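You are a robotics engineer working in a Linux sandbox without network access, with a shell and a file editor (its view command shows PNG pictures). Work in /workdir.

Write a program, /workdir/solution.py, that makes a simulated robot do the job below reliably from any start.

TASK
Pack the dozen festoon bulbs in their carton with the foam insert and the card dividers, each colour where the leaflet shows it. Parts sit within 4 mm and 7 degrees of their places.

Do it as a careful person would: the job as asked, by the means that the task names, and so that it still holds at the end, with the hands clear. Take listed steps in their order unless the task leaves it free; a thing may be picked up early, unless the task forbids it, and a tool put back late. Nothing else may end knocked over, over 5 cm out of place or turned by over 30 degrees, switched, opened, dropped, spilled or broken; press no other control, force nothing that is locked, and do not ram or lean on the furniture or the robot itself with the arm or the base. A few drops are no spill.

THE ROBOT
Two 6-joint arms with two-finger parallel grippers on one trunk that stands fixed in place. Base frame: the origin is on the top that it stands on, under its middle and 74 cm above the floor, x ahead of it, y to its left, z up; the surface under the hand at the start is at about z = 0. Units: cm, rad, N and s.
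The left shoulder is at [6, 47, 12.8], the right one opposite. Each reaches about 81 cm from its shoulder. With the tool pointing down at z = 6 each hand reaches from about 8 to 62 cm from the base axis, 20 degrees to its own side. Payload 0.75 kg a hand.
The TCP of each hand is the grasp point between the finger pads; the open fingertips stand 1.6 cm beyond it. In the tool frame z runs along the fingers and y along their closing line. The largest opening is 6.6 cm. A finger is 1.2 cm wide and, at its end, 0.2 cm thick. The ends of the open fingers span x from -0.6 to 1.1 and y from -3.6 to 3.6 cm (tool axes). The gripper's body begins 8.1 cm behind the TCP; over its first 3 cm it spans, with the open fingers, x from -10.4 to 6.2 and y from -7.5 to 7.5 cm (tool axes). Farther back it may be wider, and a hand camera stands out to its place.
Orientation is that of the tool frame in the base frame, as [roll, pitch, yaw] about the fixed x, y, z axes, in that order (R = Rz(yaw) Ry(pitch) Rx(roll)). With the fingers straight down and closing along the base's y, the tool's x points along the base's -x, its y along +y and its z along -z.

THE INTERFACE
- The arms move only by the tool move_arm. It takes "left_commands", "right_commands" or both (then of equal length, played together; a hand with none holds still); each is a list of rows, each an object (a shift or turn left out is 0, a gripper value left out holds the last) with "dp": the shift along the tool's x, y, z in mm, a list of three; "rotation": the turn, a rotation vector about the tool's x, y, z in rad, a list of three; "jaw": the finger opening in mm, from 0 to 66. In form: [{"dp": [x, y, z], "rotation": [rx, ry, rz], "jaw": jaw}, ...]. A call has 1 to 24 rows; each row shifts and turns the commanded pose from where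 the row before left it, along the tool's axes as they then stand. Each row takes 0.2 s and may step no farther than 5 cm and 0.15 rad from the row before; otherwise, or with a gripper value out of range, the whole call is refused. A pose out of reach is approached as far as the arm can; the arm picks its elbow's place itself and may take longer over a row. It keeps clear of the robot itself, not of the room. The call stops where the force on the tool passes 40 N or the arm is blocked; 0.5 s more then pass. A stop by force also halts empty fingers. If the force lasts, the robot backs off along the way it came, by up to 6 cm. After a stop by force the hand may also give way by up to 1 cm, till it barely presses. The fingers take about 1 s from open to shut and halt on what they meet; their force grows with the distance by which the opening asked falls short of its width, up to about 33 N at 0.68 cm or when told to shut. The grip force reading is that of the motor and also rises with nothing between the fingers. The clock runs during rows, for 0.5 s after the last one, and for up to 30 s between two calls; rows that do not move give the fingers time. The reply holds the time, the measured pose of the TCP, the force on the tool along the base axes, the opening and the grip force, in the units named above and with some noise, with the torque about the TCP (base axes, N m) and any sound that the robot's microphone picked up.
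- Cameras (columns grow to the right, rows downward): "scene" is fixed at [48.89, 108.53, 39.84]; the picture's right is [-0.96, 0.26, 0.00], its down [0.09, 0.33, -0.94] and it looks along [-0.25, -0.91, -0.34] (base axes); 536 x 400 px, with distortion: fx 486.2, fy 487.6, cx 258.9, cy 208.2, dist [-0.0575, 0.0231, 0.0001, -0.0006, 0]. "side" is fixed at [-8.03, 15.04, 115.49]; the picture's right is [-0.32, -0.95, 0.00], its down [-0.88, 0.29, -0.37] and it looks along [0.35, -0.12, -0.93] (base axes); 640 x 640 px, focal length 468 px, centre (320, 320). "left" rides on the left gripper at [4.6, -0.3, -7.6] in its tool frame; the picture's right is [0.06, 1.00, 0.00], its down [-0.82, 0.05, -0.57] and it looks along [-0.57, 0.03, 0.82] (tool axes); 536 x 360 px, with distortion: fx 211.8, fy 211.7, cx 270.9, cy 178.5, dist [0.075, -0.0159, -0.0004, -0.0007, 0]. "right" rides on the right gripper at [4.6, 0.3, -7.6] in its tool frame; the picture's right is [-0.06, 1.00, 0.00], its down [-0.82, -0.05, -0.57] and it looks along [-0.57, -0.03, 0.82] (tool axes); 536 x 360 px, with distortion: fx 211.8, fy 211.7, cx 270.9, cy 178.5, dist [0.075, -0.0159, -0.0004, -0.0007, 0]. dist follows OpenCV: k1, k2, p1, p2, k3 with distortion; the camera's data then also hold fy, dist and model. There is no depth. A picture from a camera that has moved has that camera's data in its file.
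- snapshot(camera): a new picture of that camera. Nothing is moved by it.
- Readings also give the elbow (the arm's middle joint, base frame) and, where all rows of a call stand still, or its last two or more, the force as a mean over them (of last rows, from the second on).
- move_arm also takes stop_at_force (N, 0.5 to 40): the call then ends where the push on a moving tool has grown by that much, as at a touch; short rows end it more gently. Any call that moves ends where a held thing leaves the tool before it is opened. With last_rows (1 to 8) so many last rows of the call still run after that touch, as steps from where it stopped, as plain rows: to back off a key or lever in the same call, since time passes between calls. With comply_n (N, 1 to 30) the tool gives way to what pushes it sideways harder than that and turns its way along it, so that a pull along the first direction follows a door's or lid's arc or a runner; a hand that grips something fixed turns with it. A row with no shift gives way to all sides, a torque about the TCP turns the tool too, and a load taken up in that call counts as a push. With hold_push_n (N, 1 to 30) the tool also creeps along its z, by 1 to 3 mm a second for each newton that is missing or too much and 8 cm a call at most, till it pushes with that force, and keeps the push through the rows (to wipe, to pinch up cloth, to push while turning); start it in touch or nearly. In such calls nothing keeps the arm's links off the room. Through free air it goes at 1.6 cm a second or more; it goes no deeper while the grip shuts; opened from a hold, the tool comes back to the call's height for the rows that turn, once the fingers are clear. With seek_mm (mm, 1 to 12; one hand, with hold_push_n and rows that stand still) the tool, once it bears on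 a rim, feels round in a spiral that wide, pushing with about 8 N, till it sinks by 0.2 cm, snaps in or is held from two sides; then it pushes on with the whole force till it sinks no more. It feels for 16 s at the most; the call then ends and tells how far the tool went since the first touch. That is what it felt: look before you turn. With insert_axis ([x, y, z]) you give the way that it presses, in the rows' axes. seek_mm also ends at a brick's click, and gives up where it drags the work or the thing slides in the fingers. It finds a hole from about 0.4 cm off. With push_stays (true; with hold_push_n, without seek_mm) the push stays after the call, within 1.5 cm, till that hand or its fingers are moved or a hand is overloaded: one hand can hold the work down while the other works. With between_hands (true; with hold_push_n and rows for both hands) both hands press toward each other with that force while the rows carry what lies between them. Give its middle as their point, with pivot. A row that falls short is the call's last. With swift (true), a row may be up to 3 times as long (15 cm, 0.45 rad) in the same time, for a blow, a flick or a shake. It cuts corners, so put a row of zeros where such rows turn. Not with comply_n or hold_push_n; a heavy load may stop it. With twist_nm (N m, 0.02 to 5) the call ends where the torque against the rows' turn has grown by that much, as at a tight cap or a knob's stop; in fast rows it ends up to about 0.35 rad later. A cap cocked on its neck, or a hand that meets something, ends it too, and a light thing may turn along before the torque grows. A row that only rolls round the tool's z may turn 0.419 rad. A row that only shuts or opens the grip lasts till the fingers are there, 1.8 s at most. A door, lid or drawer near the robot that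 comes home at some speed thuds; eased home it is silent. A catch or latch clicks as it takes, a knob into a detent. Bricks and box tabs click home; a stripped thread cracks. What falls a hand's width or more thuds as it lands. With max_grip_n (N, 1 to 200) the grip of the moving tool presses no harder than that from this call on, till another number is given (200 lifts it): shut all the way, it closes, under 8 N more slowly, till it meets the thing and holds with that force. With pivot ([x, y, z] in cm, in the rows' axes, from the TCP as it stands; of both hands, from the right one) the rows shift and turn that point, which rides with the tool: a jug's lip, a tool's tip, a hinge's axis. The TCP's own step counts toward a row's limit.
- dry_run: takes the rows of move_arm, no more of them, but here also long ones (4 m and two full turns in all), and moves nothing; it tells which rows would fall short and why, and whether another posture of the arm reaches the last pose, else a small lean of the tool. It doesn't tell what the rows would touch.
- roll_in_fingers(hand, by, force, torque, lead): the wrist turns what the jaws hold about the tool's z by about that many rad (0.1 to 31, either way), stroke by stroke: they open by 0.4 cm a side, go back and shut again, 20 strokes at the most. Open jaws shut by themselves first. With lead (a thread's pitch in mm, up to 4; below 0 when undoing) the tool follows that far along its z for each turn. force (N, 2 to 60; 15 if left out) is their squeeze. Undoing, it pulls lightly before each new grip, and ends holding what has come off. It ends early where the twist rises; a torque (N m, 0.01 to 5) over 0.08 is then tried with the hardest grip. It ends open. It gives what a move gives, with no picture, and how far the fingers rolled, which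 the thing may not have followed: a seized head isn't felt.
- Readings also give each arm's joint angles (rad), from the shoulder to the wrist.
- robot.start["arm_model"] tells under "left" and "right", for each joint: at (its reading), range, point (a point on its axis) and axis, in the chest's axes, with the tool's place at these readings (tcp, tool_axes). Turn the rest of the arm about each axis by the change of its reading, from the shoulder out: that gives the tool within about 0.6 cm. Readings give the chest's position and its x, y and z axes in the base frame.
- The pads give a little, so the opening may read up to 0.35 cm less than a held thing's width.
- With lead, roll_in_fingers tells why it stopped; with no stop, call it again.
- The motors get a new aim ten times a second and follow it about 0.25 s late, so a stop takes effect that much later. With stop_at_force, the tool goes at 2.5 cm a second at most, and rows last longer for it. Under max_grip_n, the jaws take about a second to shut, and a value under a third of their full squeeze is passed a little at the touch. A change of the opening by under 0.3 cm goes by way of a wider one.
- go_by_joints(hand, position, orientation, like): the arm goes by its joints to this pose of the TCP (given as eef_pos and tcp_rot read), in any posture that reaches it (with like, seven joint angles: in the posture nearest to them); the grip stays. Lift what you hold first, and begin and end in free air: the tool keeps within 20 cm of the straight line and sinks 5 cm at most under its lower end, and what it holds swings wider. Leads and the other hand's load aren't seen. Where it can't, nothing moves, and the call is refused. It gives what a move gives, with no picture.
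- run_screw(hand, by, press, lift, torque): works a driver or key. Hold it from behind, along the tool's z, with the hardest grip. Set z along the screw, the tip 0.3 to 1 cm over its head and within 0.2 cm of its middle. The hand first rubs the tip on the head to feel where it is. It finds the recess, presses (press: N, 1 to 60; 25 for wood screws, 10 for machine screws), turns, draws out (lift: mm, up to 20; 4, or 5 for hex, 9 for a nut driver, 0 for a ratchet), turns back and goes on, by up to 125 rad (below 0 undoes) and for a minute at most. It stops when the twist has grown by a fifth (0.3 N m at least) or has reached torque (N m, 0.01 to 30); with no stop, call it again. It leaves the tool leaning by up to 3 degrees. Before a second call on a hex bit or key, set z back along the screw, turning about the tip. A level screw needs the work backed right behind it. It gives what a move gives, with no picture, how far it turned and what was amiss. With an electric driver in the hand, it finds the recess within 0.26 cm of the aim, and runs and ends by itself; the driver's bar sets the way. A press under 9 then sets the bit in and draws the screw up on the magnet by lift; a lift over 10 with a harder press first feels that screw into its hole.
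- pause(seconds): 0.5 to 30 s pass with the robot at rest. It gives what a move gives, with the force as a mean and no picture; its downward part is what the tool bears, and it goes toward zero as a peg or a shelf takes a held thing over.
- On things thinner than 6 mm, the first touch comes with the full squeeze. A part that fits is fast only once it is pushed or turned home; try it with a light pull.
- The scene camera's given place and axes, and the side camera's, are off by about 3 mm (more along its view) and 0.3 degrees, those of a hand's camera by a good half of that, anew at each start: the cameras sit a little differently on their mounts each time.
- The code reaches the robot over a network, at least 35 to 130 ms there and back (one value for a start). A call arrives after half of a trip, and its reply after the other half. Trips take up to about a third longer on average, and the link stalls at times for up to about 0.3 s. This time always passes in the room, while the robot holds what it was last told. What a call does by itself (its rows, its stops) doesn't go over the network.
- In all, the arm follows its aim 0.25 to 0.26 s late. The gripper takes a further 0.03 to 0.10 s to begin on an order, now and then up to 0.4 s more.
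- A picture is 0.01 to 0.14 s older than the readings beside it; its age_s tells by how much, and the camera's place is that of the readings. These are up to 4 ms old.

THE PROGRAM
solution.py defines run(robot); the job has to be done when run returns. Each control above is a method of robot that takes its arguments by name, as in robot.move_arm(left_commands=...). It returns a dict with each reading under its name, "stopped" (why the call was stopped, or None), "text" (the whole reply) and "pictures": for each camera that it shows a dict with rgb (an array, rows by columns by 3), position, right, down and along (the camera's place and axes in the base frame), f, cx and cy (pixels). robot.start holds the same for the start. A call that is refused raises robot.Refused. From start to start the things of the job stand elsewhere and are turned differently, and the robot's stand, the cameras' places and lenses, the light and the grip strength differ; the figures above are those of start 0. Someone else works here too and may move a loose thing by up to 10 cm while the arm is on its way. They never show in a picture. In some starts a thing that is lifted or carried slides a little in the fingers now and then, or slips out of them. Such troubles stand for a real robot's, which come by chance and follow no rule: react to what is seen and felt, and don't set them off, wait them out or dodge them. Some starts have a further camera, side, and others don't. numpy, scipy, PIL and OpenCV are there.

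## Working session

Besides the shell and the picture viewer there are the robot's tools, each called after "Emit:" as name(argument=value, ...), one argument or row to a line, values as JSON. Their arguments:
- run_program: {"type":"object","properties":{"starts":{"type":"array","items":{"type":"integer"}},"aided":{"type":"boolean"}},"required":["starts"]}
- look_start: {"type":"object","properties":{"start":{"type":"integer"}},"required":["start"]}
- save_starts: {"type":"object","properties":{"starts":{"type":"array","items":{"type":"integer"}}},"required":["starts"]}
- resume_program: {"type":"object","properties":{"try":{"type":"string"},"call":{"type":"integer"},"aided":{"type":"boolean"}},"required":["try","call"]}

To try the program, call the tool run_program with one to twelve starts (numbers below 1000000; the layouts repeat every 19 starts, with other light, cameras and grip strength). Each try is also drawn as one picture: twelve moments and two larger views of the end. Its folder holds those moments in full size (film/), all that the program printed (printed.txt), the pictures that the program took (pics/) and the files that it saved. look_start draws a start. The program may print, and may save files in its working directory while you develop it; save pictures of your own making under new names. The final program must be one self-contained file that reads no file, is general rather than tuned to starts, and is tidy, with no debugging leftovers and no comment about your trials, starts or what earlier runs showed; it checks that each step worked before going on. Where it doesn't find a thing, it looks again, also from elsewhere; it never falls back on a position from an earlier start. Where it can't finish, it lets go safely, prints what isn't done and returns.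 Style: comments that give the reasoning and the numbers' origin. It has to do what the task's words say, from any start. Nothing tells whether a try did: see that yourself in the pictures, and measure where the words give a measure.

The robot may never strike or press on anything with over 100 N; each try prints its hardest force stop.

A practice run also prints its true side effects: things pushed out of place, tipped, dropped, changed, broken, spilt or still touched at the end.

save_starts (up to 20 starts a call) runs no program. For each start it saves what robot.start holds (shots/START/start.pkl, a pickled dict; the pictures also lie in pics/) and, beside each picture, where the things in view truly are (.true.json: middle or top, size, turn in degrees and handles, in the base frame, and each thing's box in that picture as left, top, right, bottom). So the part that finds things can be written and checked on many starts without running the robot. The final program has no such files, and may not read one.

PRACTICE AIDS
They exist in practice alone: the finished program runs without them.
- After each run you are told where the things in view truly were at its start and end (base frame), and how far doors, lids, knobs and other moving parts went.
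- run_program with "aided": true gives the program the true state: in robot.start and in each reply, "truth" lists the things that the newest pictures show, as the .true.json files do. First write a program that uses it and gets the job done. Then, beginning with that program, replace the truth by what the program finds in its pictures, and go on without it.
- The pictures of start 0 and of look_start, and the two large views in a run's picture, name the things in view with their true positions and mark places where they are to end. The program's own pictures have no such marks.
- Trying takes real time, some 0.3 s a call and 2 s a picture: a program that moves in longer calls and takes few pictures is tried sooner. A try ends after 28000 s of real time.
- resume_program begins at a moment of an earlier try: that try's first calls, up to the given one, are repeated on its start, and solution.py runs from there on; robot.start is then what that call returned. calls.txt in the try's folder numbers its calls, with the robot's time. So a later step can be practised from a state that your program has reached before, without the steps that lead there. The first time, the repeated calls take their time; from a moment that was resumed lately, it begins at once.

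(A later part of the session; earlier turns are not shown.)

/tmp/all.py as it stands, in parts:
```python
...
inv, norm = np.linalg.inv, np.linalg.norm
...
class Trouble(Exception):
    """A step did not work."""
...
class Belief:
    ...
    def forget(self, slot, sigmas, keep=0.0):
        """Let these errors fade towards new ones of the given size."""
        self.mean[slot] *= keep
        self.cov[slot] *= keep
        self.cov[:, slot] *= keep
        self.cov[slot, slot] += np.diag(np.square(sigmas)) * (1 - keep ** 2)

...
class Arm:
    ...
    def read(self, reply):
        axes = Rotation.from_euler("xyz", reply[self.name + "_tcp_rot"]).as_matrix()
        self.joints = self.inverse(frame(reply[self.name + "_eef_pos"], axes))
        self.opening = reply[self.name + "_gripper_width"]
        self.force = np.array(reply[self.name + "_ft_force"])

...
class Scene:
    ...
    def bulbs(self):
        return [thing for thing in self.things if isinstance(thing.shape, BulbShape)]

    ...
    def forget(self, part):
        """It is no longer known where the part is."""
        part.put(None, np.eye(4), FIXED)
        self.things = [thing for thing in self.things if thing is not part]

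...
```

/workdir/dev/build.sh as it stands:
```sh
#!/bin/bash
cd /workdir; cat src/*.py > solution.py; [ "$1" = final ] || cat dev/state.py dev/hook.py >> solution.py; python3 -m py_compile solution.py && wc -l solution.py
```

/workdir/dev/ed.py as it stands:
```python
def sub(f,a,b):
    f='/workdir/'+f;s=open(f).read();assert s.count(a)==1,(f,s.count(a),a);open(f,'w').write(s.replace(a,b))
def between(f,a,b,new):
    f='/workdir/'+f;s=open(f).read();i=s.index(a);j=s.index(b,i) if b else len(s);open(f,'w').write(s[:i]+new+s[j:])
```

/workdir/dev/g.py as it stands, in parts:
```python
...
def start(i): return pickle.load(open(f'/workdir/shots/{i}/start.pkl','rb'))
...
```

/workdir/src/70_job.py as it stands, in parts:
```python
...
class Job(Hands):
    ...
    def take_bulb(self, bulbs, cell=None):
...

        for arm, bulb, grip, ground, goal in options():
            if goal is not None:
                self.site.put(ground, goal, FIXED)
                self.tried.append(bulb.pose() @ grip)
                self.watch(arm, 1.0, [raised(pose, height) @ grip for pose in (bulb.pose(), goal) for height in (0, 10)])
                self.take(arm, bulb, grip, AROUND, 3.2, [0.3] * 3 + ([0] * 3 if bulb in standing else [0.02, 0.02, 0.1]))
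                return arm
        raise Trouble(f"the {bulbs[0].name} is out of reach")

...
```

```bash
cd /workdir
cat > dev/moves.py <<'E'
# changes in the true places of things between the calls of an aided run
import pickle,sys,glob,numpy as np
for d in sorted(glob.glob(f'/workdir/runs/{sys.argv[1]}*')):
    r=pickle.load(open(d+'/rec.pkl','rb'));s=pickle.load(open(d+'/start.pkl','rb'));K=[(t['name'],np.array(t['centre'])) for t in s['truth']];print('==',d[-11:]);clock=0;q=None
    for n,(c,k,a) in enumerate(r,1):
        clock=a.get('clock',clock);q=a.get('right_joint angles',q)
        for t in a.get('truth',[]):
            if not any(nm==t['name'] and np.linalg.norm(p-t['centre'])<.5 for nm,p in K):
                K.append((t['name'],np.array(t['centre'])));print(n,c,k.get('camera'),'t=%.1f'%clock,t['name'],t['centre'],t.get('tilt'),q)
E
python3 dev/moves.py 018; grep -E "mv right|> |!!" runs/018_start16/log.txt | cut -c1-150
```

```text
== 018_start14
21 move_arm None t=77.1 yellow festoon bulb [15.9, -46.4, 4.2] 4 [0.983, 0.435, 0.0, 1.044, -0.012, 1.386, 0.168]
27 snapshot right t=89.2 yellow festoon bulb [19.6, -47.5, 1.9] 79 [1.428, -0.25, 0.0, 1.895, -0.082, 1.452, 1.426]
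== 018_start15
7 move_arm None t=30.4 red festoon bulb [13.2, -36.1, 1.9] 79 [0.581, -0.726, 0.0, 2.272, 0.185, 1.073, -0.363]
18 move_arm None t=69.3 yellow festoon bulb [16.3, -50.8, 4.2] 5 [0.476, 0.267, 0.0, 1.121, -0.066, 1.716, -0.298]
27 move_arm None t=80.3 yellow festoon bulb [19.1, -51.1, 1.9] 79 [0.78, 0.621, 0.0, 0.668, -0.079, 1.813, -0.752]
27 move_arm None t=80.3 green festoon bulb [29.7, -53.3, 2.1] 78 [0.78, 0.621, 0.0, 0.668, -0.079, 1.813, -0.752]
== 018_start16
1 move_arm None t=6.2 blue festoon bulb [13.8, -36.0, 1.9] 79 [0.449, 0.068, 0.0, 1.47, -0.003, 1.614, 0.449]
3 snapshot scene t=6.2 blue festoon bulb [13.0, -35.5, 1.9] 79 [0.449, 0.068, 0.0, 1.47, -0.003, 1.614, 0.449]
5 snapshot right t=6.2 blue festoon bulb [12.5, -35.3, 1.9] 79 [0.449, 0.068, 0.0, 1.47, -0.003, 1.614, 0.449]
== 018_start17
9 move_arm None t=35.8 yellow festoon bulb [16.7, -38.5, 1.9] 79 [0.332, 0.489, 0.0, 0.902, -0.052, 1.775, 0.274]
9 move_arm None t=35.8 blue festoon bulb [14.5, -27.0, 1.9] 79 [0.332, 0.489, 0.0, 0.902, -0.052, 1.775, 0.274]
0 > find_bench t=1
0 > travel left t=2
5 > survey t=25
5 > travel left t=25
7 > travel right t=42
8 mv right 16 dq [-9.92 -2.54 -1.44 12.49 -0.15 -14.6 ] dp [0.02 0.01 0.11] F [2.9 6. 2.7] w 6.6
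9 > travel right t=52
10 mv right 23 dq [4.87 0.93 -6.77 -5.45 -1.17 11.86] dp [0.09 0.16 0.15] F [-10.2 -2.9 -4.1] w 6.6
11 > travel right t=61
12 mv right 18 dq [14.02 11.53 -2.45 -8.42 5.32 11.51] dp [0.04 0.03 -0.09] F [3.6 0. 3.7] w 6.6
13 > travel right t=68
14 mv right 23 dq [-9.6 -8.89 1.93 15.56 -2.6 -12.41] dp [0.07 -0.09 0.32] F [-3. -8.8 -4. ] w 6.6
```

View /workdir/runs/018_start15/film.png

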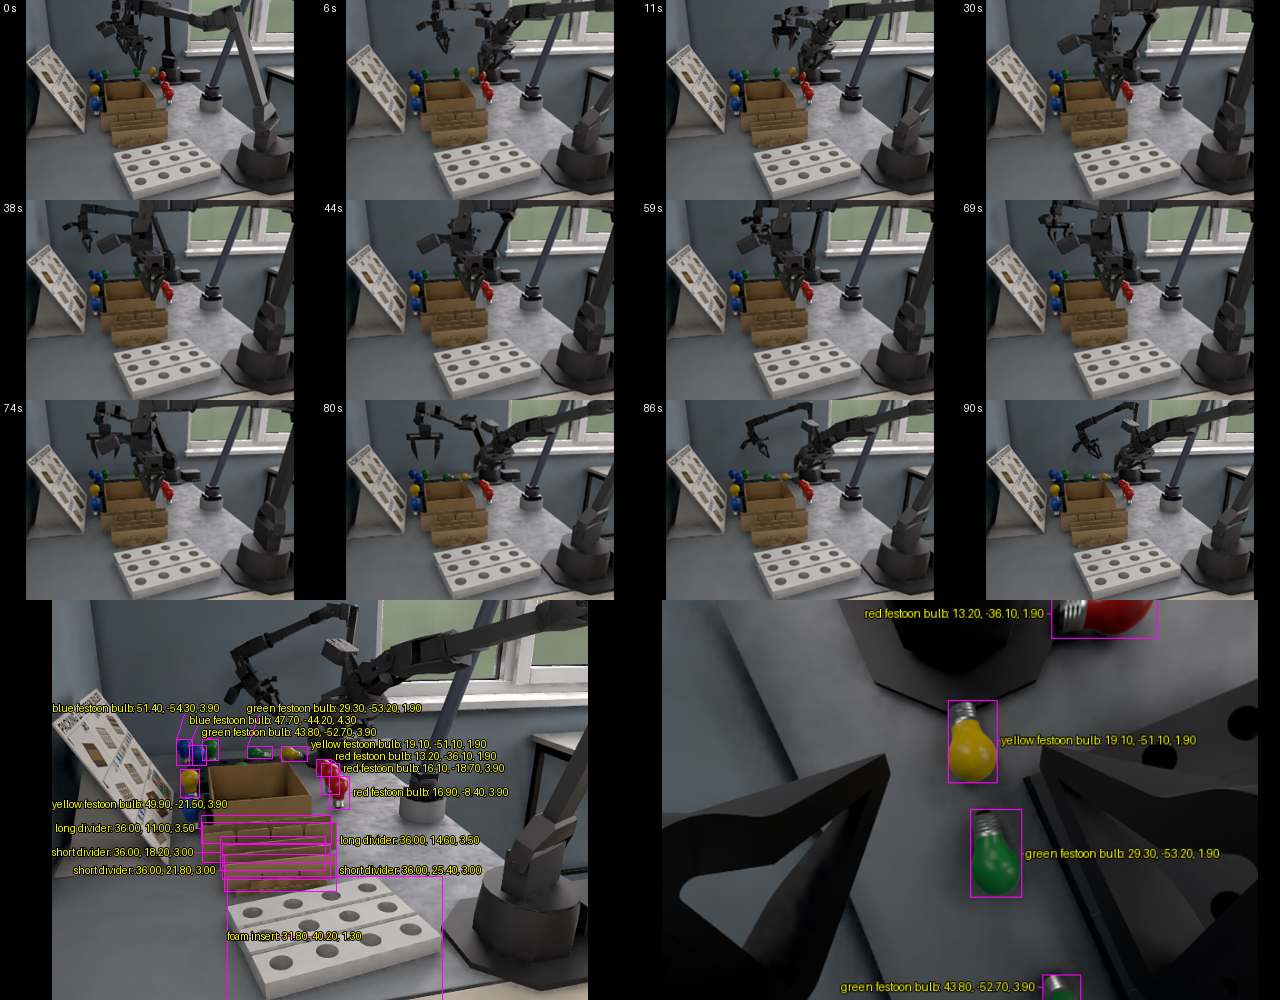

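```bash
cd /workdir
python3 - <<'E'
exec(open('dev/ed.py').read())
sub('src/70_job.py','''        raise Trouble(f"the {bulbs[0].name} is out of reach")''','''        for bulb in bulbs:  # so that they are looked for again
            self.forget(bulb)
        raise Trouble(f"the {bulbs[0].name} is out of reach")''')
E
dev/build.sh
```

```text
1954 solution.py
```

Emit:
run_program(
  starts=[33,34,35,36,43,51,40,28,29,46,30,31],
  aided=true,
)

```text
start 33: the program ran to its end; ended at 797 s after 525 calls; force stops 0; side effects: none; picture: runs/019_start33/film.png
truly, at the start (base frame, cm): foam insert middle [43.8, 52.1, 1.3], turned 32.0 degrees; long divider middle [36.0, 19.6, 3.5], turned 0.0 degrees; long divider middle [36.0, 16.0, 3.5], turned 0.0 degrees; short divider middle [36.0, 30.4, 3.0], turned 0.0 degrees; short divider middle [36.0, 26.8, 3.0], turned 0.0 degrees; short divider middle [36.0, 23.2, 3.0], turned 0.0 degrees; red festoon bulb middle [34.5, -19.2, 3.9], turned -94.0 degrees; yellow festoon bulb middle [41.8, -19.0, 3.9], turned -11.0 degrees; green festoon bulb middle [7.1, -30.9, 3.9], turned 106.0 degrees; blue festoon bulb middle [8.1, -21.3, 3.9], turned 15.0 degrees; green festoon bulb middle [47.7, -50.0, 3.9], turned 132.0 degrees; blue festoon bulb middle [52.2, -30.1, 3.9], turned -153.0 degrees; red festoon bulb middle [17.5, -18.5, 3.9], turned -178.0 degrees; yellow festoon bulb middle [16.3, -6.1, 3.9], turned 137.0 degrees; yellow festoon bulb middle [15.4, -46.5, 4.3], turned 13.0 degrees; red festoon bulb middle [29.9, -48.8, 3.9], turned 23.0 degrees
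truly, at the end (base frame, cm): foam insert middle [36.1, -2.2, 1.7], turned -91.0 degrees; long divider middle [33.0, -2.2, 4.6], turned -90.0 degrees; long divider middle [39.1, -2.2, 4.6], turned -90.0 degrees; short divider middle [36.1, 3.9, 5.1], turned 0.0 degrees; short divider middle [36.1, -2.2, 5.1], turned 0.0 degrees; short divider middle [36.0, -8.3, 5.1], turned 0.0 degrees; red festoon bulb middle [42.2, 7.0, 4.3], turned -97.0 degrees; yellow festoon bulb middle [41.8, -19.0, 3.9], turned -11.0 degrees; green festoon bulb middle [7.1, -30.9, 3.9], turned 106.0 degrees; blue festoon bulb middle [8.1, -21.3, 3.9], turned 15.0 degrees; green festoon bulb middle [42.1, -5.2, 4.3], turned -180.0 degrees; blue festoon bulb middle [52.2, -30.1, 3.9], turned -153.0 degrees; red festoon bulb middle [17.5, -18.5, 3.9], turned -178.0 degrees; yellow festoon bulb middle [42.6, 0.7, 4.3], turned 100.0 degrees; yellow festoon bulb middle [20.8, -46.0, 1.9], turned 42.0 degrees; red festoon bulb middle [29.9, -48.8, 3.9], turned 23.0 degrees
Trying again: the right arm does not reach far enough.
Trying again: there is no place to put down the green bulb.
Trying again: there is no place to put down the green bulb.
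Trying again: there is no place to put down the green bulb.
Trying again: there is no place to put down the green bulb.
Trying again: there is no place to put down the green bulb.
Trying again: there is no place to put down the green bulb.
Trying again: there is no place to put down the green bulb.
Trying again: there is no place to put down the green bulb.
Trying again: there is no place to put down the green bulb.
Not packed: a green bulb: no success in 10 tries.
ile "solution.py", line 876, in swing
    self.follow(self.paced(lambda t: start + t * (joints - start), 2.5 if self.held else 3.3))
    ~~~~~~~~~~~^^^^^^^^^^^^^^^^^^^^^^^^^^^^^^^^^^^^^^^^^^^^^^^^^^^^^^^^^^^^^^^^^^^^^^^^^^^^^^^
  File "solution.py", line 1932, in _fo
    _follow(self,path,*a,**k);log('  mv',self.name,len(path),'dq',(path[-1]-self.joints)*1e3,'dp',self.forward(path[-1])[0][:3,3]-self.forward(self.joints)[0][:3,3],'F',self.force,'w',self.opening)
    ~~~~~~~^^^^^^^^^^^^^^^^^^
  File "solution.py", line 853, in follow
    self.send(rows + [STILL] * (len(rows) > 2))
    ~~~~~~~~~^^^^^^^^^^^^^^^^^^^^^^^^^^^^^^^^^^
  File "solution.py", line 825, in send
    raise Trouble(f"the {self.name} arm was stopped: {reply['stopped']}")
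<run_path>.Trouble: the right arm was stopped: stopped in row 13 (right hand): the held thing left the tool; the commanded pose is now the measured one

calls 525 real 1294 s

start 34: the program ran to its end; ended at 1279 s after 801 calls; force stops 0; side effects: yellow bulb is still touched; picture: runs/019_start34/film.png
truly, at the start (base frame, cm): foam insert middle [31.8, 40.2, 1.3], turned 10.0 degrees; long divider middle [36.0, 14.6, 3.5], turned 0.0 degrees; long divider middle [36.0, 11.0, 3.5], turned 0.0 degrees; short divider middle [36.0, 25.4, 3.0], turned 0.0 degrees; short divider middle [36.0, 21.8, 3.0], turned 0.0 degrees; short divider middle [36.0, 18.2, 3.0], turned 0.0 degrees; red festoon bulb middle [12.8, -38.5, 4.3], turned -87.0 degrees; yellow festoon bulb middle [15.8, -50.6, 4.3], turned 115.0 degrees; green festoon bulb middle [43.8, -52.7, 3.9], turned 19.0 degrees; blue festoon bulb middle [47.7, -44.2, 4.3], turned -129.0 degrees; green festoon bulb middle [25.0, -52.5, 3.9], turned 180.0 degrees; blue festoon bulb middle [51.4, -54.3, 3.9], turned -37.0 degrees; red festoon bulb middle [16.1, -18.7, 3.9], turned 169.0 degrees; yellow festoon bulb middle [65.9, -37.4, 3.9], turned -175.0 degrees; yellow festoon bulb middle [49.9, -21.5, 3.9], turned -118.0 degrees; red festoon bulb middle [16.9, -8.4, 3.9], turned -55.0 degrees
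truly, at the end (base frame, cm): foam insert middle [35.9, -7.2, 1.7], turned -90.0 degrees; long divider middle [32.9, -7.2, 4.6], turned -90.0 degrees; long divider middle [39.0, -6.9, 4.6], turned -90.0 degrees; short divider middle [35.9, -1.0, 5.1], turned 3.0 degrees; short divider middle [35.9, -7.1, 5.1], turned 3.0 degrees; short divider middle [35.9, -13.2, 5.1], turned 3.0 degrees; red festoon bulb middle [11.0, -36.4, 1.9], turned -176.0 degrees; yellow festoon bulb middle [35.2, -39.2, 20.7], turned -37.0 degrees; green festoon bulb middle [42.0, -10.2, 4.3], turned 166.0 degrees; blue festoon bulb middle [42.1, -16.5, 4.3], turned 147.0 degrees; green festoon bulb middle [30.8, -53.3, 1.9], turned 115.0 degrees; blue festoon bulb middle [40.4, -50.7, 1.9], turned -83.0 degrees; red festoon bulb middle [35.9, -10.3, 4.3], turned 146.0 degrees; yellow festoon bulb middle [42.1, -4.2, 4.3], turned -146.0 degrees; yellow festoon bulb middle [36.0, -16.4, 4.3], turned 104.0 degrees; red festoon bulb middle [41.9, 2.0, 4.3], turned -81.0 degrees
Trying again: the blue bulb is not where it was.
Trying again: the blue bulb is not where it was.
Trying again: there is no room to grip the yellow bulb.
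Trying again: the right arm does not reach far enough.
Trying again: there is no place to put down the yellow bulb.
Trying again: there is no place to put down the yellow bulb.
Trying again: there is no place to put down the yellow bulb.
Trying again: there is no place to put down the yellow bulb.
Trying again: there is no place to put down the yellow bulb.
Trying again: there is no place to put down the yellow bulb.
Not packed: a yellow bulb: no success in 10 tries.
calls 801 real 2084 s

start 35: the program ran to its end; ended at 1034 s after 663 calls; force stops 0; side effects: yellow bulb is still touched; picture: runs/019_start35/film.png
truly, at the start (base frame, cm): foam insert middle [33.8, 51.0, 1.3], turned 128.0 degrees; long divider middle [36.0, 19.6, 3.5], turned 0.0 degrees; long divider middle [36.0, 16.0, 3.5], turned 0.0 degrees; short divider middle [36.0, 30.4, 3.0], turned 0.0 degrees; short divider middle [36.0, 26.8, 3.0], turned 0.0 degrees; short divider middle [36.0, 23.2, 3.0], turned 0.0 degrees; red festoon bulb middle [32.2, -51.1, 3.9], turned -180.0 degrees; yellow festoon bulb middle [16.8, -11.7, 3.9], turned -97.0 degrees; green festoon bulb middle [60.0, -44.4, 3.9], turned 146.0 degrees; blue festoon bulb middle [22.1, -31.1, 3.9], turned 16.0 degrees; green festoon bulb middle [68.4, -25.3, 3.9], turned 73.0 degrees; blue festoon bulb middle [14.3, -38.9, 4.3], turned 108.0 degrees; red festoon bulb middle [39.1, -51.6, 3.9], turned 62.0 degrees; yellow festoon bulb middle [34.1, -32.0, 4.3], turned 59.0 degrees; yellow festoon bulb middle [29.1, -19.0, 3.9], turned 59.0 degrees; red festoon bulb middle [19.4, -3.6, 3.9], turned -2.0 degrees
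truly, at the end (base frame, cm): foam insert middle [36.0, -2.2, 1.7], turned -90.0 degrees; long divider middle [33.0, -2.2, 4.6], turned -90.0 degrees; long divider middle [39.1, -1.9, 4.6], turned -90.0 degrees; short divider middle [36.0, 4.0, 5.1], turned 3.0 degrees; short divider middle [36.0, -2.1, 5.1], turned 3.0 degrees; short divider middle [36.1, -8.2, 5.1], turned 3.0 degrees; red festoon bulb middle [32.2, -51.1, 3.9], turned -180.0 degrees; yellow festoon bulb middle [42.0, 0.9, 4.3], turned -123.0 degrees; green festoon bulb middle [42.2, -5.2, 4.3], turned -168.0 degrees; blue festoon bulb middle [36.0, 0.8, 4.3], turned 5.0 degrees; green festoon bulb middle [68.4, -25.3, 3.9], turned 73.0 degrees; blue festoon bulb middle [9.9, -35.1, 1.9], turned -16.0 degrees; red festoon bulb middle [35.9, -5.2, 4.3], turned 117.0 degrees; yellow festoon bulb middle [36.1, -11.4, 4.3], turned -12.0 degrees; yellow festoon bulb middle [35.9, -39.8, 20.8], turned 7.0 degrees; red festoon bulb middle [42.0, 7.0, 4.3], turned -32.0 degrees
Trying again: the right arm does not reach far enough.
Trying again: there is no place to put down the yellow bulb.
Trying again: there is no place to put down the yellow bulb.
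Trying again: there is no place to put down the yellow bulb.
Trying again: there is no place to put down the yellow bulb.
Trying again: there is no place to put down the yellow bulb.
Trying again: there is no place to put down the yellow bulb.
Trying again: there is no place to put down the yellow bulb.
Trying again: there is no place to put down the yellow bulb.
Trying again: there is no place to put down the yellow bulb.
Not packed: a yellow bulb: no success in 10 tries.
calls 663 real 1606 s

start 36: the program ran to its end; ended at 90 s after 66 calls; force stops 0; side effects: none; picture: runs/019_start36/film.png
truly, at the start (base frame, cm): foam insert middle [34.2, 48.7, 1.3], turned -27.0 degrees; long divider middle [36.0, 19.6, 3.5], turned 0.0 degrees; long divider middle [36.0, 16.0, 3.5], turned 0.0 degrees; short divider middle [36.0, 30.4, 3.0], turned 0.0 degrees; short divider middle [36.0, 26.8, 3.0], turned 0.0 degrees; short divider middle [36.0, 23.2, 3.0], turned 0.0 degrees; red festoon bulb middle [17.4, -21.9, 3.9], turned -28.0 degrees; yellow festoon bulb middle [13.9, -38.6, 4.3], turned 15.0 degrees; green festoon bulb middle [34.1, -50.6, 3.9], turned -175.0 degrees; blue festoon bulb middle [52.7, -42.6, 3.9], turned 11.0 degrees; green festoon bulb middle [52.2, -34.6, 3.9], turned -96.0 degrees; blue festoon bulb middle [13.5, -31.4, 3.9], turned 18.0 degrees; red festoon bulb middle [19.1, -47.4, 3.9], turned -29.0 degrees; yellow festoon bulb middle [47.0, -19.4, 3.9], turned -31.0 degrees; yellow festoon bulb middle [18.1, -5.8, 3.9], turned -151.0 degrees; red festoon bulb middle [16.0, -14.2, 3.9], turned -75.0 degrees
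truly, at the end (base frame, cm): foam insert middle [34.2, 48.7, 1.3], turned -27.0 degrees; long divider middle [36.0, 19.6, 3.5], turned 0.0 degrees; long divider middle [36.0, 16.0, 3.5], turned 0.0 degrees; short divider middle [36.0, 30.4, 3.0], turned 0.0 degrees; short divider middle [36.0, 26.8, 3.0], turned 0.0 degrees; short divider middle [36.0, 23.2, 3.0], turned 0.0 degrees; red festoon bulb middle [17.4, -21.9, 3.9], turned -28.0 degrees; yellow festoon bulb middle [19.1, -40.5, 1.9], turned 146.0 degrees; green festoon bulb middle [34.1, -50.6, 3.9], turned -175.0 degrees; blue festoon bulb middle [52.7, -42.6, 3.9], turned 11.0 degrees; green festoon bulb middle [52.2, -34.6, 3.9], turned -96.0 degrees; blue festoon bulb middle [15.6, -26.5, 1.9], turned 168.0 degrees; red festoon bulb middle [19.1, -47.4, 3.9], turned -29.0 degrees; yellow festoon bulb middle [47.0, -19.4, 3.9], turned -31.0 degrees; yellow festoon bulb middle [18.1, -5.8, 3.9], turned -151.0 degrees; red festoon bulb middle [16.0, -14.2, 3.9], turned -75.0 degrees
Traceback (most recent call last):
  File "solution.py", line 1950, in run
    try: _run(R)
         ~~~~^^^
  File "solution.py", line 1852, in run
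    for what, *step in job.steps(job.find_chart()):
                                 ~~~~~~~~~~~~~~^^
  File "solution.py", line 1914, in g
    r=f(self,*a,**k)
  File "solution.py", line 1522, in find_chart
    raise Trouble("the leaflet could not be read")
<run_path>.Trouble: the leaflet could not be read

calls 66 real 186 s

start 43: the program ran to its end; ended at 1360 s after 846 calls; force stops 0; side effects: none; picture: runs/019_start43/film.png
truly, at the start (base frame, cm): foam insert middle [35.9, 47.0, 1.3], turned -98.0 degrees; long divider middle [36.0, 19.6, 3.5], turned 0.0 degrees; long divider middle [36.0, 16.0, 3.5], turned 0.0 degrees; short divider middle [36.0, 30.4, 3.0], turned 0.0 degrees; short divider middle [36.0, 26.8, 3.0], turned 0.0 degrees; short divider middle [36.0, 23.2, 3.0], turned 0.0 degrees; red festoon bulb middle [55.9, -50.0, 3.9], turned 112.0 degrees; yellow festoon bulb middle [34.1, -32.0, 4.3], turned -81.0 degrees; green festoon bulb middle [17.3, -14.8, 3.9], turned -50.0 degrees; blue festoon bulb middle [38.6, -45.9, 3.9], turned 54.0 degrees; green festoon bulb middle [20.5, -5.2, 3.9], turned -2.0 degrees; blue festoon bulb middle [7.8, -17.8, 3.9], turned 112.0 degrees; red festoon bulb middle [21.6, -46.5, 1.9], turned 125.0 degrees; yellow festoon bulb middle [8.1, -26.8, 3.9], turned 129.0 degrees; yellow festoon bulb middle [34.1, -24.8, 4.3], turned 106.0 degrees; red festoon bulb middle [28.2, -51.0, 3.9], turned 32.0 degrees
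truly, at the end (base frame, cm): foam insert middle [36.0, -2.0, 1.7], turned 90.0 degrees; long divider middle [32.9, -2.0, 4.6], turned -90.0 degrees; long divider middle [39.0, -2.0, 4.6], turned -90.0 degrees; short divider middle [36.0, 4.1, 5.1], turned -1.0 degrees; short divider middle [36.0, -2.0, 5.1], turned 0.0 degrees; short divider middle [36.0, -8.1, 5.1], turned 0.0 degrees; red festoon bulb middle [42.1, 7.1, 4.3], turned 162.0 degrees; yellow festoon bulb middle [42.1, 1.0, 4.3], turned -54.0 degrees; green festoon bulb middle [36.0, 7.2, 4.3], turned -78.0 degrees; blue festoon bulb middle [41.9, -11.3, 4.3], turned 9.0 degrees; green festoon bulb middle [42.0, -5.2, 4.3], turned -31.0 degrees; blue festoon bulb middle [29.8, -5.1, 4.3], turned -169.0 degrees; red festoon bulb middle [30.2, 1.0, 4.3], turned -101.0 degrees; yellow festoon bulb middle [29.9, 7.2, 4.3], turned -35.0 degrees; yellow festoon bulb middle [35.8, -11.3, 4.3], turned 23.0 degrees; red festoon bulb middle [35.9, -5.0, 4.3], turned 85.0 degrees
Trying again: the left arm was stopped: stopped in row 8 (left hand): the held thing left the tool; the commanded pose is now the measured one.
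Trying again: the green bulb is not where it was.
calls 846 real 2157 s

start 51: the program ran to its end; ended at 1083 s after 670 calls; force stops 0; side effects: yellow bulb is still touched; picture: runs/019_start51/film.png
truly, at the start (base frame, cm): foam insert middle [42.7, 47.8, 1.3], turned 103.0 degrees; long divider middle [36.0, 19.6, 3.5], turned 0.0 degrees; long divider middle [36.0, 16.0, 3.5], turned 0.0 degrees; short divider middle [36.0, 30.4, 3.0], turned 0.0 degrees; short divider middle [36.0, 26.8, 3.0], turned 0.0 degrees; short divider middle [36.0, 23.2, 3.0], turned 0.0 degrees; red festoon bulb middle [61.6, -40.9, 3.9], turned -135.0 degrees; yellow festoon bulb middle [44.9, -45.1, 3.9], turned -27.0 degrees; green festoon bulb middle [13.1, -19.7, 3.9], turned -39.0 degrees; blue festoon bulb middle [36.3, -51.1, 3.9], turned 87.0 degrees; green festoon bulb middle [27.1, -51.9, 3.9], turned 3.0 degrees; blue festoon bulb middle [53.2, -35.6, 3.9], turned 88.0 degrees; red festoon bulb middle [36.2, -20.0, 3.9], turned 142.0 degrees; yellow festoon bulb middle [34.1, -32.0, 4.3], turned 59.0 degrees; yellow festoon bulb middle [59.7, -31.1, 3.9], turned 81.0 degrees; red festoon bulb middle [7.9, -32.2, 1.9], turned 31.0 degrees
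truly, at the end (base frame, cm): foam insert middle [36.0, -2.1, 1.7], turned -90.0 degrees; long divider middle [33.1, -2.2, 4.6], turned -90.0 degrees; long divider middle [39.1, -1.9, 4.6], turned -90.0 degrees; short divider middle [36.1, 4.1, 5.1], turned 3.0 degrees; short divider middle [36.1, -2.1, 5.1], turned 3.0 degrees; short divider middle [36.0, -8.2, 5.1], turned 3.0 degrees; red festoon bulb middle [42.1, 7.1, 4.3], turned -97.0 degrees; yellow festoon bulb middle [35.7, -39.7, 20.7], turned -32.0 degrees; green festoon bulb middle [13.1, -19.7, 3.9], turned -39.0 degrees; blue festoon bulb middle [36.0, 1.0, 4.3], turned 143.0 degrees; green festoon bulb middle [35.9, 7.0, 4.3], turned 57.0 degrees; blue festoon bulb middle [42.1, -11.1, 4.3], turned 31.0 degrees; red festoon bulb middle [35.9, -5.1, 4.3], turned 146.0 degrees; yellow festoon bulb middle [36.1, -11.3, 4.3], turned -12.0 degrees; yellow festoon bulb middle [42.1, 1.0, 4.3], turned 105.0 degrees; red festoon bulb middle [7.9, -32.2, 1.9], turned 31.0 degrees
Trying again: the right arm does not reach far enough.
Trying again: there is no place to put down the yellow bulb.
Trying again: there is no place to put down the yellow bulb.
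Trying again: there is no place to put down the yellow bulb.
Trying again: there is no place to put down the yellow bulb.
Trying again: there is no place to put down the yellow bulb.
Trying again: there is no place to put down the yellow bulb.
Trying again: there is no place to put down the yellow bulb.
Trying again: there is no place to put down the yellow bulb.
Trying again: there is no place to put down the yellow bulb.
Not packed: a yellow bulb: no success in 10 tries.
calls 670 real 1642 s

start 40: the program ran to its end; ended at 1624 s after 967 calls; force stops 0; side effects: green bulb is still touched; picture: runs/019_start40/film.png
truly, at the start (base frame, cm): foam insert middle [32.3, 50.3, 1.3], turned -173.0 degrees; long divider middle [36.0, 24.6, 3.5], turned 0.0 degrees; long divider middle [36.0, 21.0, 3.5], turned 0.0 degrees; short divider middle [36.0, 35.4, 3.0], turned 0.0 degrees; short divider middle [36.0, 31.8, 3.0], turned 0.0 degrees; short divider middle [36.0, 28.2, 3.0], turned 0.0 degrees; red festoon bulb middle [27.3, -34.2, 4.3], turned 90.0 degrees; yellow festoon bulb middle [38.4, -46.3, 3.9], turned 7.0 degrees; green festoon bulb middle [25.1, -42.2, 3.9], turned -53.0 degrees; blue festoon bulb middle [57.0, -23.7, 3.9], turned -148.0 degrees; green festoon bulb middle [40.1, -14.4, 3.9], turned -142.0 degrees; blue festoon bulb middle [61.1, -34.8, 3.9], turned 138.0 degrees; red festoon bulb middle [10.6, -19.0, 3.9], turned -35.0 degrees; yellow festoon bulb middle [56.4, -42.6, 3.9], turned -117.0 degrees; yellow festoon bulb middle [14.7, -33.4, 3.9], turned -162.0 degrees; red festoon bulb middle [46.8, -45.9, 3.9], turned -70.0 degrees
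truly, at the end (base frame, cm): foam insert middle [35.9, 3.3, 1.7], turned 90.0 degrees; long divider middle [32.8, 3.3, 4.6], turned -90.0 degrees; long divider middle [38.9, 3.3, 4.6], turned -90.0 degrees; short divider middle [35.9, 9.4, 5.1], turned 0.0 degrees; short divider middle [35.9, 3.3, 5.1], turned 0.0 degrees; short divider middle [35.9, -2.8, 5.1], turned 0.0 degrees; red festoon bulb middle [35.8, 0.6, 4.3], turned 79.0 degrees; yellow festoon bulb middle [35.9, -5.5, 4.3], turned -33.0 degrees; green festoon bulb middle [41.9, 0.6, 4.3], turned -16.0 degrees; blue festoon bulb middle [35.9, 6.7, 4.3], turned -124.0 degrees; green festoon bulb middle [35.7, 12.8, 4.3], turned -146.0 degrees; blue festoon bulb middle [42.0, -5.5, 4.3], turned 79.0 degrees; red festoon bulb middle [29.7, 6.7, 4.3], turned -33.0 degrees; yellow festoon bulb middle [42.0, 6.7, 4.3], turned -79.0 degrees; yellow festoon bulb middle [17.8, -9.8, 3.9], turned -78.0 degrees; red festoon bulb middle [42.0, 12.8, 4.3], turned 125.0 degrees
Not packed: a yellow bulb: no success in 10 tries.
Trying again: the right arm does not reach far enough.
Trying again: there is no place to put down the green bulb.
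Trying again: there is no place to put down the green bulb.
Trying again: there is no place to put down the green bulb.
Trying again: there is no place to put down the green bulb.
Trying again: there is no place to put down the green bulb.
Trying again: there is no place to put down the green bulb.
Trying again: there is no place to put down the green bulb.
Trying again: there is no place to put down the green bulb.
Trying again: there is no place to put down the green bulb.
Not packed: a green bulb: no success in 10 tries.
calls 967 real 2410 s

start 28: the program ran to its end; ended at 774 s after 513 calls; force stops 0; side effects: green bulb is still touched; picture: runs/019_start28/film.png
truly, at the start (base frame, cm): foam insert middle [34.7, 50.1, 1.3], turned -139.0 degrees; long divider middle [36.0, 19.6, 3.5], turned 0.0 degrees; long divider middle [36.0, 16.0, 3.5], turned 0.0 degrees; short divider middle [36.0, 30.4, 3.0], turned 0.0 degrees; short divider middle [36.0, 26.8, 3.0], turned 0.0 degrees; short divider middle [36.0, 23.2, 3.0], turned 0.0 degrees; red festoon bulb middle [27.3, -39.2, 4.3], turned 90.0 degrees; yellow festoon bulb middle [34.1, -39.2, 4.3], turned 137.0 degrees; green festoon bulb middle [20.0, -44.9, 3.9], turned 120.0 degrees; blue festoon bulb middle [18.8, -34.5, 3.9], turned 139.0 degrees; blue festoon bulb middle [59.9, -27.9, 3.9], turned 36.0 degrees; red festoon bulb middle [9.8, -10.6, 3.9], turned -27.0 degrees; yellow festoon bulb middle [33.4, -48.5, 3.9], turned 174.0 degrees; yellow festoon bulb middle [15.0, -2.6, 3.9], turned 19.0 degrees; red festoon bulb middle [49.3, -19.7, 3.9], turned -67.0 degrees; blue festoon bulb middle [58.4, -42.4, 3.9], turned 115.0 degrees
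truly, at the end (base frame, cm): foam insert middle [36.1, -2.2, 1.7], turned 90.0 degrees; long divider middle [33.1, -2.2, 4.6], turned -91.0 degrees; long divider middle [39.2, -2.2, 4.6], turned -90.0 degrees; short divider middle [36.2, 3.9, 5.1], turned 0.0 degrees; short divider middle [36.2, -2.2, 5.1], turned 0.0 degrees; short divider middle [36.1, -8.3, 5.1], turned 0.0 degrees; red festoon bulb middle [27.3, -39.2, 4.3], turned 90.0 degrees; yellow festoon bulb middle [34.1, -39.2, 4.3], turned 137.0 degrees; green festoon bulb middle [35.1, -38.6, 20.7], turned -27.0 degrees; blue festoon bulb middle [18.8, -34.5, 3.9], turned 139.0 degrees; green festoon bulb middle [42.3, -5.2, 4.3], turned -57.0 degrees; blue festoon bulb middle [59.9, -27.9, 3.9], turned 36.0 degrees; red festoon bulb middle [42.3, 7.0, 4.3], turned -64.0 degrees; yellow festoon bulb middle [33.4, -48.5, 3.9], turned 174.0 degrees; yellow festoon bulb middle [42.5, 0.5, 4.3], turned -11.0 degrees; red festoon bulb middle [49.3, -19.7, 3.9], turned -67.0 degrees
Trying again: the right arm does not reach far enough.
Trying again: there is no place to put down the green bulb.
Trying again: there is no place to put down the green bulb.
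Trying again: there is no place to put down the green bulb.
Trying again: there is no place to put down the green bulb.
Trying again: there is no place to put down the green bulb.
Trying again: there is no place to put down the green bulb.
Trying again: there is no place to put down the green bulb.
Trying again: there is no place to put down the green bulb.
Trying again: there is no place to put down the green bulb.
Not packed: a green bulb: no success in 10 tries.
calls 513 real 1230 s

start 29: the program ran to its end; ended at 1394 s after 890 calls; force stops 0; side effects: blue bulb is still touched; picture: runs/019_start29/film.png
truly, at the start (base frame, cm): foam insert middle [32.7, 49.6, 1.3], turned 147.0 degrees; long divider middle [36.0, 19.6, 3.5], turned 0.0 degrees; long divider middle [36.0, 16.0, 3.5], turned 0.0 degrees; short divider middle [36.0, 30.4, 3.0], turned 0.0 degrees; short divider middle [36.0, 26.8, 3.0], turned 0.0 degrees; short divider middle [36.0, 23.2, 3.0], turned 0.0 degrees; red festoon bulb middle [21.6, -14.4, 3.9], turned 123.0 degrees; yellow festoon bulb middle [62.2, -32.7, 3.9], turned 167.0 degrees; green festoon bulb middle [42.3, -51.9, 3.9], turned -6.0 degrees; blue festoon bulb middle [26.8, -48.6, 3.9], turned -72.0 degrees; green festoon bulb middle [8.7, -26.1, 3.9], turned -92.0 degrees; blue festoon bulb middle [50.7, -50.1, 3.9], turned -158.0 degrees; red festoon bulb middle [10.0, -14.9, 3.9], turned 100.0 degrees; yellow festoon bulb middle [34.1, -32.0, 4.3], turned 59.0 degrees; yellow festoon bulb middle [20.0, -47.3, 3.9], turned 177.0 degrees; red festoon bulb middle [35.4, -49.0, 3.9], turned -170.0 degrees
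truly, at the end (base frame, cm): foam insert middle [35.9, -2.2, 1.7], turned -91.0 degrees; long divider middle [32.9, -2.2, 4.6], turned -91.0 degrees; long divider middle [39.0, -2.0, 4.6], turned -91.0 degrees; short divider middle [36.0, 4.0, 5.1], turned 2.0 degrees; short divider middle [36.0, -2.1, 5.1], turned 2.0 degrees; short divider middle [35.9, -8.2, 5.1], turned 2.0 degrees; red festoon bulb middle [41.9, 7.0, 4.3], turned 101.0 degrees; yellow festoon bulb middle [35.7, -11.4, 4.3], turned 105.0 degrees; green festoon bulb middle [41.9, -5.2, 4.3], turned 49.0 degrees; blue festoon bulb middle [34.8, -40.0, 21.8], turned -103.0 degrees; green festoon bulb middle [35.8, 7.0, 4.3], turned 18.0 degrees; blue festoon bulb middle [35.9, 0.9, 4.3], turned -107.0 degrees; red festoon bulb middle [35.7, -5.2, 4.3], turned 60.0 degrees; yellow festoon bulb middle [41.9, 1.0, 4.3], turned 79.0 degrees; yellow festoon bulb middle [29.7, 7.0, 4.3], turned 131.0 degrees; red festoon bulb middle [29.7, 1.0, 4.3], turned -2.0 degrees
Trying again: the fingers did not get round the red bulb.
Trying again: the right arm does not reach far enough.
Trying again: the blue bulb is not where it was.
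Trying again: the right arm does not reach far enough.
Trying again: the blue bulb is not where it was.
Trying again: the right arm does not reach far enough.
Trying again: the right arm came too close to the robot.
Not packed: a blue bulb: no success in 10 tries.
calls 890 real 2120 s

start 46: the program ran to its end; ended at 657 s after 420 calls; force stops 0; side effects: red bulb is still touched; picture: runs/019_start46/film.png
truly, at the start (base frame, cm): foam insert middle [35.9, 42.3, 1.3], turned 46.0 degrees; long divider middle [36.0, 14.6, 3.5], turned 0.0 degrees; long divider middle [36.0, 11.0, 3.5], turned 0.0 degrees; short divider middle [36.0, 25.4, 3.0], turned 0.0 degrees; short divider middle [36.0, 21.8, 3.0], turned 0.0 degrees; short divider middle [36.0, 18.2, 3.0], turned 0.0 degrees; red festoon bulb middle [57.2, -31.8, 3.9], turned -86.0 degrees; yellow festoon bulb middle [45.5, -52.0, 3.9], turned -172.0 degrees; green festoon bulb middle [56.1, -40.0, 3.9], turned -146.0 degrees; blue festoon bulb middle [38.8, -51.8, 3.9], turned -89.0 degrees; green festoon bulb middle [21.6, -52.4, 3.9], turned 82.0 degrees; blue festoon bulb middle [33.2, -24.4, 3.9], turned 129.0 degrees; red festoon bulb middle [15.9, -18.0, 3.9], turned 17.0 degrees; yellow festoon bulb middle [34.1, -37.0, 4.3], turned 59.0 degrees; yellow festoon bulb middle [18.2, 5.1, 3.9], turned 60.0 degrees; red festoon bulb middle [25.1, -23.5, 3.9], turned -100.0 degrees
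truly, at the end (base frame, cm): foam insert middle [36.1, -7.1, 1.7], turned -90.0 degrees; long divider middle [32.9, -7.0, 4.6], turned -90.0 degrees; long divider middle [39.0, -7.2, 4.6], turned -90.0 degrees; short divider middle [36.0, -1.0, 5.1], turned -2.0 degrees; short divider middle [36.0, -7.0, 5.1], turned -2.0 degrees; short divider middle [36.0, -13.2, 5.1], turned -3.0 degrees; red festoon bulb middle [57.2, -31.8, 3.9], turned -86.0 degrees; yellow festoon bulb middle [45.5, -52.0, 3.9], turned -172.0 degrees; green festoon bulb middle [56.1, -40.0, 3.9], turned -146.0 degrees; blue festoon bulb middle [38.8, -51.8, 3.9], turned -89.0 degrees; green festoon bulb middle [21.6, -52.4, 3.9], turned 82.0 degrees; blue festoon bulb middle [33.2, -24.4, 3.9], turned 129.0 degrees; red festoon bulb middle [36.4, -39.2, 20.5], turned -53.0 degrees; yellow festoon bulb middle [34.1, -37.0, 4.3], turned 59.0 degrees; yellow festoon bulb middle [18.2, 5.1, 3.9], turned 60.0 degrees; red festoon bulb middle [25.1, -23.5, 3.9], turned -100.0 degrees
Trying again: the right arm does not reach far enough.
Trying again: there is no place to put down the red bulb.
Trying again: there is no place to put down the red bulb.
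Trying again: there is no place to put down the red bulb.
Trying again: there is no place to put down the red bulb.
Trying again: there is no place to put down the red bulb.
Trying again: there is no place to put down the red bulb.
Trying again: there is no place to put down the red bulb.
Trying again: there is no place to put down the red bulb.
Trying again: there is no place to put down the red bulb.
Not packed: a red bulb: no success in 10 tries.
calls 420 real 1136 s

start 30: the program ran to its end; ended at 328 s after 244 calls; force stops 0; side effects: foam insert is still touched; picture: runs/019_start30/film.png
truly, at the start (base frame, cm): foam insert middle [32.3, 51.5, 1.3], turned 18.0 degrees; long divider middle [31.0, 24.6, 3.5], turned 0.0 degrees; long divider middle [31.0, 21.0, 3.5], turned 0.0 degrees; short divider middle [31.0, 35.4, 3.0], turned 0.0 degrees; short divider middle [31.0, 31.8, 3.0], turned 0.0 degrees; short divider middle [31.0, 28.2, 3.0], turned 0.0 degrees; red festoon bulb middle [22.3, -34.2, 4.3], turned 90.0 degrees; yellow festoon bulb middle [29.1, -34.2, 4.3], turned 137.0 degrees; green festoon bulb middle [15.7, -27.8, 3.9], turned 34.0 degrees; blue festoon bulb middle [35.8, -48.3, 3.9], turned 137.0 degrees; green festoon bulb middle [5.4, -23.0, 3.9], turned -176.0 degrees; blue festoon bulb middle [60.2, -35.8, 3.9], turned 178.0 degrees; red festoon bulb middle [27.1, -45.7, 3.9], turned -35.0 degrees; yellow festoon bulb middle [14.3, -14.0, 3.9], turned -8.0 degrees; yellow festoon bulb middle [60.7, -20.0, 3.9], turned -95.0 degrees; red festoon bulb middle [15.1, 5.3, 3.9], turned 13.0 degrees
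truly, at the end (base frame, cm): foam insert middle [35.4, 40.0, 21.0], turned 83.0 degrees; long divider middle [31.0, 24.6, 3.5], turned 0.0 degrees; long divider middle [31.0, 21.0, 3.5], turned 0.0 degrees; short divider middle [31.0, 35.4, 3.0], turned 0.0 degrees; short divider middle [31.0, 31.8, 3.0], turned 0.0 degrees; short divider middle [31.0, 28.2, 3.0], turned 0.0 degrees; red festoon bulb middle [22.3, -34.2, 4.3], turned 90.0 degrees; yellow festoon bulb middle [29.1, -34.2, 4.3], turned 137.0 degrees; green festoon bulb middle [15.7, -27.8, 3.9], turned 34.0 degrees; blue festoon bulb middle [35.8, -48.3, 3.9], turned 137.0 degrees; green festoon bulb middle [5.4, -23.0, 3.9], turned -176.0 degrees; blue festoon bulb middle [60.2, -35.8, 3.9], turned 178.0 degrees; red festoon bulb middle [27.1, -45.7, 3.9], turned -35.0 degrees; yellow festoon bulb middle [14.3, -14.0, 3.9], turned -8.0 degrees; yellow festoon bulb middle [60.7, -20.0, 3.9], turned -95.0 degrees; red festoon bulb middle [15.1, 5.3, 3.9], turned 13.0 degrees
Trying again: the foam insert caught on the carton's rim.
Trying again: the foam insert caught on the carton's rim.
Trying again: the foam insert caught on the carton's rim.
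Trying again: the foam insert caught on the carton's rim.
Trying again: the foam insert caught on the carton's rim.
Trying again: the foam insert caught on the carton's rim.
Trying again: the foam insert caught on the carton's rim.
Trying again: the foam insert caught on the carton's rim.
Trying again: the foam insert caught on the carton's rim.
Trying again: the foam insert caught on the carton's rim.
Not packed: the foam insert: no success in 10 tries.
calls 244 real 673 s

start 31: the program ran to its end; ended at 735 s after 486 calls; force stops 0; side effects: green bulb is still touched; long strip does not stay where it was left; yellow bulb does not stay where it was left; cross strip does not stay where it was left; cross strip does not stay where it was left; bulb carton does not stay where it was left; picture: runs/019_start31/film.png
truly, at the start (base frame, cm): foam insert middle [30.2, 51.7, 1.3], turned 99.0 degrees; long divider middle [36.0, 24.6, 3.5], turned 0.0 degrees; long divider middle [36.0, 21.0, 3.5], turned 0.0 degrees; short divider middle [36.0, 35.4, 3.0], turned 0.0 degrees; short divider middle [36.0, 31.8, 3.0], turned 0.0 degrees; short divider middle [36.0, 28.2, 3.0], turned 0.0 degrees; red festoon bulb middle [37.0, -42.8, 3.9], turned 12.0 degrees; yellow festoon bulb middle [34.1, -34.2, 4.3], turned 137.0 degrees; green festoon bulb middle [44.8, -45.7, 3.9], turned 114.0 degrees; blue festoon bulb middle [58.9, -41.3, 3.9], turned -91.0 degrees; green festoon bulb middle [19.2, -26.6, 3.9], turned 148.0 degrees; blue festoon bulb middle [66.1, -23.4, 3.9], turned 103.0 degrees; red festoon bulb middle [27.3, -27.0, 4.3], turned 12.0 degrees; yellow festoon bulb middle [34.1, -27.0, 4.3], turned 59.0 degrees; yellow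 festoon bulb middle [27.3, -44.6, 3.9], turned -62.0 degrees; red festoon bulb middle [19.8, -2.4, 3.9], turned 100.0 degrees
truly, at the end (base frame, cm): foam insert middle [36.0, 1.0, 7.9], turned -90.0 degrees; long divider middle [33.1, -0.9, 11.2], turned -90.0 degrees; long divider middle [39.2, -0.9, 11.2], turned -90.0 degrees; short divider middle [36.1, 3.8, 15.2], turned 0.0 degrees; short divider middle [36.1, -1.2, 11.6], turned 0.0 degrees; short divider middle [36.1, -6.2, 8.1], turned -1.0 degrees; red festoon bulb middle [37.0, -42.8, 3.9], turned 12.0 degrees; yellow festoon bulb middle [42.2, 1.9, 11.6], turned 161.0 degrees; green festoon bulb middle [37.7, 2.5, 19.0], turned 163.0 degrees; blue festoon bulb middle [58.9, -41.3, 3.9], turned -91.0 degrees; green festoon bulb middle [19.2, -26.6, 3.9], turned 148.0 degrees; blue festoon bulb middle [42.1, -8.6, 5.2], turned 25.0 degrees; red festoon bulb middle [27.3, -27.0, 4.3], turned 12.0 degrees; yellow festoon bulb middle [34.1, -27.0, 4.3], turned 59.0 degrees; yellow festoon bulb middle [27.3, -44.6, 3.9], turned -62.0 degrees; red festoon bulb middle [42.1, 7.2, 14.8], turned 76.0 degrees
Trying again: the right arm does not reach far enough.
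Trying again: there is no place to put down the green bulb.
Trying again: there is no place to put down the green bulb.
Trying again: there is no place to put down the green bulb.
Trying again: there is no place to put down the green bulb.
Trying again: there is no place to put down the green bulb.
Trying again: there is no place to put down the green bulb.
Trying again: there is no place to put down the green bulb.
Trying again: there is no place to put down the green bulb.
Trying again: there is no place to put down the green bulb.
Not packed: a green bulb: no success in 10 tries.
^^^^^
  File "solution.py", line 876, in swing
    self.follow(self.paced(lambda t: start + t * (joints - start), 2.5 if self.held else 3.3))
    ~~~~~~~~~~~^^^^^^^^^^^^^^^^^^^^^^^^^^^^^^^^^^^^^^^^^^^^^^^^^^^^^^^^^^^^^^^^^^^^^^^^^^^^^^^
  File "solution.py", line 1932, in _fo
    _follow(self,path,*a,**k);log('  mv',self.name,len(path),'dq',(path[-1]-self.joints)*1e3,'dp',self.forward(path[-1])[0][:3,3]-self.forward(self.joints)[0][:3,3],'F',self.force,'w',self.opening)
    ~~~~~~~^^^^^^^^^^^^^^^^^^
  File "solution.py", line 853, in follow
    self.send(rows + [STILL] * (len(rows) > 2))
    ~~~~~~~~~^^^^^^^^^^^^^^^^^^^^^^^^^^^^^^^^^^
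  File "solution.py", line 825, in send
    raise Trouble(f"the {self.name} arm was stopped: {reply['stopped']}")
<run_path>.Trouble: the right arm was stopped: stopped in row 17 (right hand): the arm was blocked; the commanded pose is now the measured one

calls 486 real 1148 s
```

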